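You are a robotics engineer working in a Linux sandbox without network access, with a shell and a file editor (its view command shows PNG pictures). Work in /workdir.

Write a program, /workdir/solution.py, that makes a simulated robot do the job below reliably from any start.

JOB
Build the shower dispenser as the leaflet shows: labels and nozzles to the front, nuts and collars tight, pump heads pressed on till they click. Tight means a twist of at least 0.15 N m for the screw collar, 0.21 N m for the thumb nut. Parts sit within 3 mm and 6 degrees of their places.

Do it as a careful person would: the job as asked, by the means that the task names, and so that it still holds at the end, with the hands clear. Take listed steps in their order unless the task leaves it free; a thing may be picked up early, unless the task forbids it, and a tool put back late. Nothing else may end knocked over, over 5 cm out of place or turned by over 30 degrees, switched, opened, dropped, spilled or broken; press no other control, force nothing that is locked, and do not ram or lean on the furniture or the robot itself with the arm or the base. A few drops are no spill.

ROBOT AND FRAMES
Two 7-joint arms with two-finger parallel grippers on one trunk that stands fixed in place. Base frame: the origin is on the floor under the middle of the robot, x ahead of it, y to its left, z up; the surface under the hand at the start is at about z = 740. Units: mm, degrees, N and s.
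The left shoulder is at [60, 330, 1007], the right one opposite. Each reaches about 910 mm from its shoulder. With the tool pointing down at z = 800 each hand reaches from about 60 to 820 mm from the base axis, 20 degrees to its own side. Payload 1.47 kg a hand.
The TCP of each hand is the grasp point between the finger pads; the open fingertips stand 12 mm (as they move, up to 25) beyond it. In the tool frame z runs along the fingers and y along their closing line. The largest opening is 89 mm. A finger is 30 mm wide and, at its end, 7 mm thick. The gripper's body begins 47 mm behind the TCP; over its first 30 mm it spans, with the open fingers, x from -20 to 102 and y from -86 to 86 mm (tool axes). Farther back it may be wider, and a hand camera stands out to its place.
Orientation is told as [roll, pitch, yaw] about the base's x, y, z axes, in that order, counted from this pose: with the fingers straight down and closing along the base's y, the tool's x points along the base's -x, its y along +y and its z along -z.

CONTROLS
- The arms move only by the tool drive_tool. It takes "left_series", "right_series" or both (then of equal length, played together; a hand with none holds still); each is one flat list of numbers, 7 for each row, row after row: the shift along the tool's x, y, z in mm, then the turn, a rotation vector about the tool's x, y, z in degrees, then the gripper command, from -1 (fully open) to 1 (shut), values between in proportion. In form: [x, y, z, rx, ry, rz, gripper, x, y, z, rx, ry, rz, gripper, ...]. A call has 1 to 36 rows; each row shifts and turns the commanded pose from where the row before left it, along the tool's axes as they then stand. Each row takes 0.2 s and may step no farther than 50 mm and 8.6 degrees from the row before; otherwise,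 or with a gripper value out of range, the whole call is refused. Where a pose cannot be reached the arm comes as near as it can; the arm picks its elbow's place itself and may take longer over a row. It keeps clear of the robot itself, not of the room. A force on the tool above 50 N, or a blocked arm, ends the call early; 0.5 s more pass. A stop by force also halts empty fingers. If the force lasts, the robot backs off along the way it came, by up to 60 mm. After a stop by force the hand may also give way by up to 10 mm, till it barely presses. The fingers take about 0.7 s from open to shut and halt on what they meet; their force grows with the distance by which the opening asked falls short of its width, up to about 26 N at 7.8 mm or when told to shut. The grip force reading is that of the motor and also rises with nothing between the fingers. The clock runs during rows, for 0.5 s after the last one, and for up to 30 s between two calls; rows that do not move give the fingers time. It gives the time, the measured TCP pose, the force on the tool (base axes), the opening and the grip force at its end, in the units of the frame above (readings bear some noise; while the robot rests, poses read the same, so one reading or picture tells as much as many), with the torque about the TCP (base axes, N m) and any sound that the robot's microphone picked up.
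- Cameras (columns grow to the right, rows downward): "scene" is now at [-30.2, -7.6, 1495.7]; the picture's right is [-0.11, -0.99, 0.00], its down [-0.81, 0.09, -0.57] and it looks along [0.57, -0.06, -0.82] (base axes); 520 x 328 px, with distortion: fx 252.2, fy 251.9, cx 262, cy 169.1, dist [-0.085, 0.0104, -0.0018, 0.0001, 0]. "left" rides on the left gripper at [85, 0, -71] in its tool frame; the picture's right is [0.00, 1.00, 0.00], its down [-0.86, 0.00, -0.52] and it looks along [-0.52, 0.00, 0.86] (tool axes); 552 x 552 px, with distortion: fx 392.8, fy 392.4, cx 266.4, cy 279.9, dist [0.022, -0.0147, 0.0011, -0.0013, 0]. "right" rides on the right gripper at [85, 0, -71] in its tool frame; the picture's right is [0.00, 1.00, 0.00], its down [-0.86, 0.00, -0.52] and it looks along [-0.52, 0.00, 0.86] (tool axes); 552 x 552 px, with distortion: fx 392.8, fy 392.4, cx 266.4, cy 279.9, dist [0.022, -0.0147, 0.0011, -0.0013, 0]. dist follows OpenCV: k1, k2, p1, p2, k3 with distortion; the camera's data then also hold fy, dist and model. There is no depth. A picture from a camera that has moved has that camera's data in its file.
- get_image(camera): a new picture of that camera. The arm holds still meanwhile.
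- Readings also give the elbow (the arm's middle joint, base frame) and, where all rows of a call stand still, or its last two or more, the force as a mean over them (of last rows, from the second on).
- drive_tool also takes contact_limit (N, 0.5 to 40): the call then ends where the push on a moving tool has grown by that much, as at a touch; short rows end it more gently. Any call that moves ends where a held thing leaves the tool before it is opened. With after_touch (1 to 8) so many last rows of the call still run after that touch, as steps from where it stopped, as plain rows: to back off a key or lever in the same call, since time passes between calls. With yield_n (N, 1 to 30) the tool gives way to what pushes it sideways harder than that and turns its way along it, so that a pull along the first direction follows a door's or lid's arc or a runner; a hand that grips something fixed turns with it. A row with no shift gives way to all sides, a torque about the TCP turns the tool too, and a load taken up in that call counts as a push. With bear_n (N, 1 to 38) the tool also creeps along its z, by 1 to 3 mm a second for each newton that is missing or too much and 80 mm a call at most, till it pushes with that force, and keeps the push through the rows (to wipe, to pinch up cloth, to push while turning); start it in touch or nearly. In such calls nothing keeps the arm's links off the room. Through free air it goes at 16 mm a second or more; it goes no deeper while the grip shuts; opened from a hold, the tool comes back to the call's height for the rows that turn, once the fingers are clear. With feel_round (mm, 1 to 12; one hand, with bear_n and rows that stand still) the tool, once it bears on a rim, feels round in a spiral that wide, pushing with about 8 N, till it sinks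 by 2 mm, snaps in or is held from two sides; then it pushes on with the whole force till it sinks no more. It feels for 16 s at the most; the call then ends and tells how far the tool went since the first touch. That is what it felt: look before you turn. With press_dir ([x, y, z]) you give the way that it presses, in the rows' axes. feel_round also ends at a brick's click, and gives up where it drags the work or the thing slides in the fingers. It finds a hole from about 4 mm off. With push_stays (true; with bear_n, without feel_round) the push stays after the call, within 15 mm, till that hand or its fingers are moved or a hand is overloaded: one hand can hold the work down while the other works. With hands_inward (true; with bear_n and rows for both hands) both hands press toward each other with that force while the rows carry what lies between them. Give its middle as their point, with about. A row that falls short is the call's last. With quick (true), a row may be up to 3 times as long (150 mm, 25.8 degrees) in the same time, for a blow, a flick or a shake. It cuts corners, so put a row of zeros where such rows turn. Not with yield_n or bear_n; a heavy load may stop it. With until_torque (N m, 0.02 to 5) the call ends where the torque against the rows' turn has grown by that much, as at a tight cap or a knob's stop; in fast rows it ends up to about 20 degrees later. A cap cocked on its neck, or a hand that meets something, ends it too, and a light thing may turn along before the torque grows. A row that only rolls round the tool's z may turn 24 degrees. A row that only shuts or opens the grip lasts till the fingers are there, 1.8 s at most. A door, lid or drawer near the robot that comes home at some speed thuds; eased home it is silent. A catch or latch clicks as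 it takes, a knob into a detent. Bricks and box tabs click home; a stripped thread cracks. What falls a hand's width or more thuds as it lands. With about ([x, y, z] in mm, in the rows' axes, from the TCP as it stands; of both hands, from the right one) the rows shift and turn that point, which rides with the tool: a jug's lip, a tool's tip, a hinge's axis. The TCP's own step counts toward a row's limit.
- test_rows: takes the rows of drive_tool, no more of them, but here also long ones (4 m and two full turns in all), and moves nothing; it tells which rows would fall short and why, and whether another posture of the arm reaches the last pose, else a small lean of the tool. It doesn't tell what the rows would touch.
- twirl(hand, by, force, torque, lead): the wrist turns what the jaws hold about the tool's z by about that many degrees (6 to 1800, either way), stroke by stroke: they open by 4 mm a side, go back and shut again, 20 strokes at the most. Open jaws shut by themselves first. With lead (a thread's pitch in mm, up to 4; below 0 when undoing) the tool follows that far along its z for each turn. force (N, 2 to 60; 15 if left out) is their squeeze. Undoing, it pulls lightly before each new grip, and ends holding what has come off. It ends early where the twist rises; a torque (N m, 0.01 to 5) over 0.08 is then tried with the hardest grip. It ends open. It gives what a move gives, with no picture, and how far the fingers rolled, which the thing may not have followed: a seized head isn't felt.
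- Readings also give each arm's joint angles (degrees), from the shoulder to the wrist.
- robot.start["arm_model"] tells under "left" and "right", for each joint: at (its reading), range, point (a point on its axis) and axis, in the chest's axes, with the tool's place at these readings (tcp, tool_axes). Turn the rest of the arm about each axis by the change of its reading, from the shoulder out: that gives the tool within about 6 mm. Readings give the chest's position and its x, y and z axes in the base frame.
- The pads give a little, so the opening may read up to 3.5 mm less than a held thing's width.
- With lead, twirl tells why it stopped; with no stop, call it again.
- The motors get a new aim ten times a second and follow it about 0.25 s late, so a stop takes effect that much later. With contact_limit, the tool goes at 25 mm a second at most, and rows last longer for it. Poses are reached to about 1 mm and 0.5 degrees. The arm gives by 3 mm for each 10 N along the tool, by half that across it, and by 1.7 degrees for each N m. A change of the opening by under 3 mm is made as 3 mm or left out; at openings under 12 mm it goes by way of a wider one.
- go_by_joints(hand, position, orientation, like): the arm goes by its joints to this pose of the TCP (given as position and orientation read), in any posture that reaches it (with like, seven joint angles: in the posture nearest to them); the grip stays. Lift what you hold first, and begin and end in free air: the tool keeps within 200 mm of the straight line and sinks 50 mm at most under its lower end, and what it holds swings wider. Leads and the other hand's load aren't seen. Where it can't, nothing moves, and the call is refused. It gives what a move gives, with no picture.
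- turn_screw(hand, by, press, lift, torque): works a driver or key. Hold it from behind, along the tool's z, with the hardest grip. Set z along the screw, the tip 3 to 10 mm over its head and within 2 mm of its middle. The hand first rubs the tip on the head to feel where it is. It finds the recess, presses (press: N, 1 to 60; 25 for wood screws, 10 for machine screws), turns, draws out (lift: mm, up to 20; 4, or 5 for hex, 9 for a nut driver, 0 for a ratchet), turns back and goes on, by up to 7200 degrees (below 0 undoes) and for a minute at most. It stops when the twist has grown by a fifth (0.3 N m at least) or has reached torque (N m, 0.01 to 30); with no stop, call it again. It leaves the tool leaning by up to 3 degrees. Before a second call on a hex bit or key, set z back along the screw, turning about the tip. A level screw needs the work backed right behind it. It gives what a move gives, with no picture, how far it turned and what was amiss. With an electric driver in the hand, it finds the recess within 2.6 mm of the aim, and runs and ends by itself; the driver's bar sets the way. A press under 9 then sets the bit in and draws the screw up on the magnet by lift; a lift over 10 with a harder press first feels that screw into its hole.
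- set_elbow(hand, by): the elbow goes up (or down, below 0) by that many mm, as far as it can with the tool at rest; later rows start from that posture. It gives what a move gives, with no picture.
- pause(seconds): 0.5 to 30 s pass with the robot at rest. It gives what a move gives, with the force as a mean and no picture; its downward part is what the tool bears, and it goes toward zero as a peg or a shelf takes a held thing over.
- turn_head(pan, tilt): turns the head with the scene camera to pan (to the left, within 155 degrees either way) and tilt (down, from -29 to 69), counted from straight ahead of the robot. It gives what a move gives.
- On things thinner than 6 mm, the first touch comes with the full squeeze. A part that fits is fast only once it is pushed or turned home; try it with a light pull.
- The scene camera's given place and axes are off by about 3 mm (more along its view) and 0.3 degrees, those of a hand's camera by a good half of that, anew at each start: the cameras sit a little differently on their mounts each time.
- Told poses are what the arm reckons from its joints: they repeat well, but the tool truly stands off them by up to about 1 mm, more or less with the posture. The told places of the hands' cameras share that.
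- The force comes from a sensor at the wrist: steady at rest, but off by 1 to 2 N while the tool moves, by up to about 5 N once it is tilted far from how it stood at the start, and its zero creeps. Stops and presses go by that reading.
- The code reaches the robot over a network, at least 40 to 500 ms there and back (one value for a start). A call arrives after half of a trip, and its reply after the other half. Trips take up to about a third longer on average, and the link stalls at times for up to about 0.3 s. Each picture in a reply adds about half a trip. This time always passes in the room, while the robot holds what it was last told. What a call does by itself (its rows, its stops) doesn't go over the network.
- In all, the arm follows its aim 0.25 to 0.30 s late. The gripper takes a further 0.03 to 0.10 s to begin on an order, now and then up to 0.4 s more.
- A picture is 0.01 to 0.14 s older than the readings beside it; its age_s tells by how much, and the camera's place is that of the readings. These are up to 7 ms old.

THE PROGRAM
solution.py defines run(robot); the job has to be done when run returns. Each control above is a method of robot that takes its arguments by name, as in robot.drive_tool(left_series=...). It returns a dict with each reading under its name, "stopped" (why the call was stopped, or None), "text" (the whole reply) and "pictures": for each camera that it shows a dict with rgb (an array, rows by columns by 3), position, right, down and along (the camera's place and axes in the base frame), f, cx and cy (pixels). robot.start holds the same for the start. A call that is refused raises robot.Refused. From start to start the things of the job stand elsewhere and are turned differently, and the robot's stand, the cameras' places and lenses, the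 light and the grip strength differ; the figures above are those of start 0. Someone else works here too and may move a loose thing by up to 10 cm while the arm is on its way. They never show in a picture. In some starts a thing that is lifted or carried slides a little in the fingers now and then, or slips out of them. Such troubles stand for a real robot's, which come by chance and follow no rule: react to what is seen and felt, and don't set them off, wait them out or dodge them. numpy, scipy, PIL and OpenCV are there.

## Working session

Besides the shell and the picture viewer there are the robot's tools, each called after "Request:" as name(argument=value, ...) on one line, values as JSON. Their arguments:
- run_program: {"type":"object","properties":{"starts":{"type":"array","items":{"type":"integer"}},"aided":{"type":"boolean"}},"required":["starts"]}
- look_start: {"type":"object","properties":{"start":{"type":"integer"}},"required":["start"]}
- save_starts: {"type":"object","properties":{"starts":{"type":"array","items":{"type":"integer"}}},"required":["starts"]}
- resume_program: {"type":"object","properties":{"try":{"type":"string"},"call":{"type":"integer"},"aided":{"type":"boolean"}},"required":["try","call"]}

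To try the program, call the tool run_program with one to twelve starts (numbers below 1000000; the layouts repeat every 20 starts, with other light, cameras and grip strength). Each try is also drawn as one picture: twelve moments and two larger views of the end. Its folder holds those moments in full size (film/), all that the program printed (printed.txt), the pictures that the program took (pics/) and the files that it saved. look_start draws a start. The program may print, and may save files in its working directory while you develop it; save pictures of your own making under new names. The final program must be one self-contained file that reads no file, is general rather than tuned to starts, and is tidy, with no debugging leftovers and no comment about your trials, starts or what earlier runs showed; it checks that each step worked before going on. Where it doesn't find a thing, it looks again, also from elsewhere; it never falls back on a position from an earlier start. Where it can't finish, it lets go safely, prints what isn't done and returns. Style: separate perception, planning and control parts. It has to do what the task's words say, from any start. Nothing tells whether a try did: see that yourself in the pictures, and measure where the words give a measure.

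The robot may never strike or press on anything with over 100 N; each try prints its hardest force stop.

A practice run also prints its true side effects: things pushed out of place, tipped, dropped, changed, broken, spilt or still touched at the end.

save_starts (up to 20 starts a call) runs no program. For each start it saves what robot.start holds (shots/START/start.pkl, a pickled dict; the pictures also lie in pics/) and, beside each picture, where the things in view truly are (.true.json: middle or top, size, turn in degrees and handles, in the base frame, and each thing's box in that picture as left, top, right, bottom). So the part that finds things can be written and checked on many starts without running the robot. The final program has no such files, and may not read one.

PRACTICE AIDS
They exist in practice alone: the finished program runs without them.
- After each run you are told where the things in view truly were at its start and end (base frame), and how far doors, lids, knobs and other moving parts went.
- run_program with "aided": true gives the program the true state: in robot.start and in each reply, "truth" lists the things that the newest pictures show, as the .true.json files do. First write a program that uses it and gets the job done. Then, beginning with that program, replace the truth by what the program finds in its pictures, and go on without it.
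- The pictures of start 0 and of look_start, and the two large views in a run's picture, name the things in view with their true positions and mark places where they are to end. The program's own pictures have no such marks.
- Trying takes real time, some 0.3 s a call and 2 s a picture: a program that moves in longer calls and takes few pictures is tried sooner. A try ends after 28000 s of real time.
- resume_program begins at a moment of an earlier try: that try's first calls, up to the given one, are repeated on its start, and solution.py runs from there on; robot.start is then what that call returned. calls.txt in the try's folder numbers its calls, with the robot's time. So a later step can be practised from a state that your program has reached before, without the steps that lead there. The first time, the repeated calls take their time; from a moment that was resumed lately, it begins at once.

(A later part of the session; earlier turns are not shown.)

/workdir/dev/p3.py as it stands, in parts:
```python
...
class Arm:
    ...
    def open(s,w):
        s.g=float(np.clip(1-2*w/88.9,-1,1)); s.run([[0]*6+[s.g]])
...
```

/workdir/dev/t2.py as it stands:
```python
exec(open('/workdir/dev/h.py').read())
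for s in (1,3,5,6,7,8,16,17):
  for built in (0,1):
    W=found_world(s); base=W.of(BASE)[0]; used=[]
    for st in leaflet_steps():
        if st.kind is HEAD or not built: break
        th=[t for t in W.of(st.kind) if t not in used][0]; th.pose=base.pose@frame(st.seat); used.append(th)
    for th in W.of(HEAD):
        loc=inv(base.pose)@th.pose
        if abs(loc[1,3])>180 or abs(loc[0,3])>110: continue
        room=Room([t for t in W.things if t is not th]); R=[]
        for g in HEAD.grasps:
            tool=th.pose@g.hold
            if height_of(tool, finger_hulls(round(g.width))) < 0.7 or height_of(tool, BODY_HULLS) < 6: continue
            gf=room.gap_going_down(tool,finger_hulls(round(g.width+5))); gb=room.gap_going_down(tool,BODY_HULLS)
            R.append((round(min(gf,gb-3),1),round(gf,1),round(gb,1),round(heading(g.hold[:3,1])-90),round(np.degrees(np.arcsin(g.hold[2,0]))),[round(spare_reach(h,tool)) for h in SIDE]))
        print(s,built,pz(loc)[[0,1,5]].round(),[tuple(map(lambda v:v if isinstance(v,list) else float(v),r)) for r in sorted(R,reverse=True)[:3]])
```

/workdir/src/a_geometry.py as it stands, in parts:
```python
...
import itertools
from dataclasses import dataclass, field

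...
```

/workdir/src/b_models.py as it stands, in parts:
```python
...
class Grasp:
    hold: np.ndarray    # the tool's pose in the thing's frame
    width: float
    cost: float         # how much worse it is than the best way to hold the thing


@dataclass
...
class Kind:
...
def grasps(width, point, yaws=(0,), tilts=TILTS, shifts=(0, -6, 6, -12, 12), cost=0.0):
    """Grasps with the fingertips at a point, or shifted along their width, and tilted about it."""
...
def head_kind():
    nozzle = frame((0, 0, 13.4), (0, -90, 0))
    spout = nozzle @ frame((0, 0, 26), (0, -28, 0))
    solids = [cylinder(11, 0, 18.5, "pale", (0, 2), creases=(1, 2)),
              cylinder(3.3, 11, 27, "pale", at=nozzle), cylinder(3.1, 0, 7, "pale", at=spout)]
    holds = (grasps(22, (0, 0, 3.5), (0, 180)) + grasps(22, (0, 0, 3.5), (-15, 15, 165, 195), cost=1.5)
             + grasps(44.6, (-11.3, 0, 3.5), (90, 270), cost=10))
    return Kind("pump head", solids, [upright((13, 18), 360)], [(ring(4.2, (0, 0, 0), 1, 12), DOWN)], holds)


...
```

```bash
cd /workdir; python3 - <<'EOF'
p='/workdir/src/b_models.py'; s=open(p).read()
i=s.index("    holds = (grasps(22"); j=s.index('    return Kind("pump head"')
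s=s[:i]+'''    across = grasps(22, (0, 0, 3.5), (0, 180)) + grasps(22, (0, 0, 3.5), (-15, 15, 165, 195), cost=1.5)
    awkward = (grasps(6.6, (-27, 0, 8), (0, 180), shifts=(0, -4, 4), cost=9)
               + grasps(44.6, (-11.3, 0, 7.5), (90, 270), (0, -20, 20, -30, 30, -40, 40), (0, -3, 3, -6, 6, -9, 9), 10))
    holds = across + [replace(grasp, firm=False) for grasp in awkward]
'''+s[j:]
s=s.replace('''    cost: float         # how much worse it is than the best way to hold the thing
''','''    cost: float         # how much worse it is than the best way to hold the thing
    firm: bool = True   # whether it will do for fitting the thing, and not just for moving it
''')
open(p,'w').write(s)
p='/workdir/src/a_geometry.py'; s=open(p).read()
s=s.replace("import dataclass, field","import dataclass, field, replace")
open(p,'w').write(s)
EOF
OMP_NUM_THREADS=1 python3 dev/t2.py
```

```text
1 0 [  93. -117.   59.] [(19.2, 25.7, 22.2, 90.0, 0.0, [-113, 46]), (16.5, 22.7, 19.5, 90.0, 0.0, [-110, 48]), (15.8, 19.7, 18.8, 90.0, 0.0, [-107, 50])]
1 0 [ -18. -168.   45.] [(16.0, 16.0, 30.0, 0.0, -15.0, [-60, 83]), (13.4, 13.4, 30.0, 0.0, -15.0, [-59, 82]), (12.8, 12.8, 20.1, -180.0, 30.0, [-70, 281])]
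1 1 [  93. -117.   59.] [(12.8, 12.8, 17.0, -90.0, 30.0, [-246, -54]), (12.1, 12.1, 18.2, -15.0, 30.0, [-133, -75]), (10.9, 10.9, 17.0, -90.0, 30.0, [-244, -52])]
1 1 [ -18. -168.   45.] [(16.0, 16.0, 20.7, 0.0, -15.0, [-60, 83]), (13.4, 13.4, 18.6, 0.0, -15.0, [-59, 82]), (12.8, 12.8, 30.0, 0.0, -30.0, [-70, 98])]
3 0 [   4. -162.   43.] [(6.4, 7.4, 9.4, -180.0, 0.0, [72, 296]), (6.1, 6.1, 9.1, -180.0, 0.0, [72, 300]), (6.0, 6.0, 11.5, -180.0, 30.0, [45, 401])]
3 1 [   4. -162.   43.] [(6.0, 6.0, 27.1, 0.0, -30.0, [45, 61]), (5.3, 5.3, 9.5, 0.0, -15.0, [61, 45]), (4.7, 4.7, 11.5, 0.0, -15.0, [61, 46])]
5 0 [  11. -160.    5.] [(2.6, 2.6, 15.2, 90.0, -20.0, [-32, 183]), (1.5, 1.5, 13.3, 90.0, -20.0, [-30, 182]), (0.3, 0.3, 21.7, 90.0, -30.0, [-65, 186])]
5 1 [  11. -160.    5.] [(2.6, 2.6, 7.1, 90.0, -20.0, [-32, 183]), (1.5, 1.5, 5.1, 90.0, -20.0, [-30, 182]), (0.3, 0.3, 17.6, 90.0, -30.0, [-65, 186])]
6 0 [  22. -172.   48.] [(19.2, 19.2, 24.7, 0.0, -15.0, [-19, 64]), (19.2, 19.2, 24.7, -180.0, 15.0, [-19, 185]), (16.8, 16.8, 24.7, 0.0, -15.0, [-19, 64])]
6 1 [  22. -172.   48.] [(14.4, 19.2, 17.4, 0.0, -15.0, [-19, 64]), (14.4, 16.8, 17.4, 0.0, -15.0, [-19, 64]), (5.9, 19.2, 8.9, -180.0, 15.0, [-19, 185])]
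7 0 [ -39. -156.   -9.] [(4.7, 7.0, 7.7, 90.0, 0.0, [114, 124]), (3.0, 7.0, 6.0, -90.0, 0.0, [114, 256]), (1.7, 5.1, 4.7, 90.0, 0.0, [116, 123])]
7 1 [ -39. -156.   -9.] [(-0.5, -0.5, 13.2, 90.0, -20.0, [59, 151]), (-0.5, -0.5, 5.0, -90.0, 20.0, [59, 298]), (-0.7, -0.7, 18.8, 90.0, -30.0, [27, 166])]
8 0 [  90. -137.   -5.] [(6.6, 14.1, 9.6, 15.0, 15.0, [-85, -16]), (5.0, 17.0, 8.0, -165.0, 15.0, [-6, 142]), (4.2, 19.8, 7.2, -180.0, 15.0, [4, 138])]
8 0 [  14. -165.   -7.] [(2.2, 2.2, 12.7, 90.0, -20.0, [-56, 187]), (0.7, 0.7, 19.9, -90.0, 40.0, [-114, 221]), (0.7, 0.7, 19.9, -90.0, 40.0, [-116, 221])]
8 1 [  90. -137.   -5.] [(-2.6, -2.6, 4.4, 90.0, 0.0, [-29, 93]), (-2.6, -2.6, 4.4, 90.0, 0.0, [-30, 95]), (-2.6, -2.6, 4.4, 90.0, 0.0, [-32, 96])]
8 1 [  14. -165.   -7.] [(2.2, 2.2, 6.3, 90.0, -20.0, [-56, 187]), (0.7, 0.7, 13.5, -90.0, 40.0, [-114, 221]), (0.7, 0.7, 13.5, -90.0, 40.0, [-116, 221])]
16 0 [ -37. -173.   39.] [(15.0, 15.0, 30.0, 0.0, -15.0, [-83, 81]), (14.8, 14.8, 22.6, 0.0, 0.0, [-80, 66]), (14.4, 14.4, 26.6, 0.0, 0.0, [-80, 67])]
16 1 [ -37. -173.   39.] [(15.0, 15.0, 29.8, 0.0, -15.0, [-83, 81]), (14.0, 14.0, 30.0, 0.0, -15.0, [-83, 82]), (13.6, 13.6, 30.0, 0.0, -30.0, [-90, 98])]
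17 0 [  91. -142.   13.] [(27.0, 30.0, 30.0, -195.0, 0.0, [-93, 33]), (23.7, 30.0, 26.7, -195.0, 0.0, [-88, 39]), (19.6, 19.6, 26.5, -15.0, 30.0, [-202, -91])]
17 0 [ -15. -159.    1.] [(3.3, 3.3, 13.9, 90.0, -20.0, [-79, 176]), (2.0, 3.3, 5.0, -90.0, 20.0, [-79, 176]), (1.8, 1.8, 11.6, 90.0, -20.0, [-76, 176])]
17 1 [  91. -142.   13.] [(18.6, 19.6, 21.6, -15.0, 30.0, [-202, -91]), (17.1, 19.1, 20.1, -195.0, -15.0, [-139, -20]), (16.4, 30.0, 19.4, -195.0, 0.0, [-93, 33])]
17 1 [ -15. -159.    1.] [(2.9, 3.3, 5.9, 90.0, -20.0, [-79, 176]), (1.8, 1.8, 5.3, 90.0, -20.0, [-76, 176]), (0.6, 0.6, 16.8, 90.0, -30.0, [-110, 179])]
```

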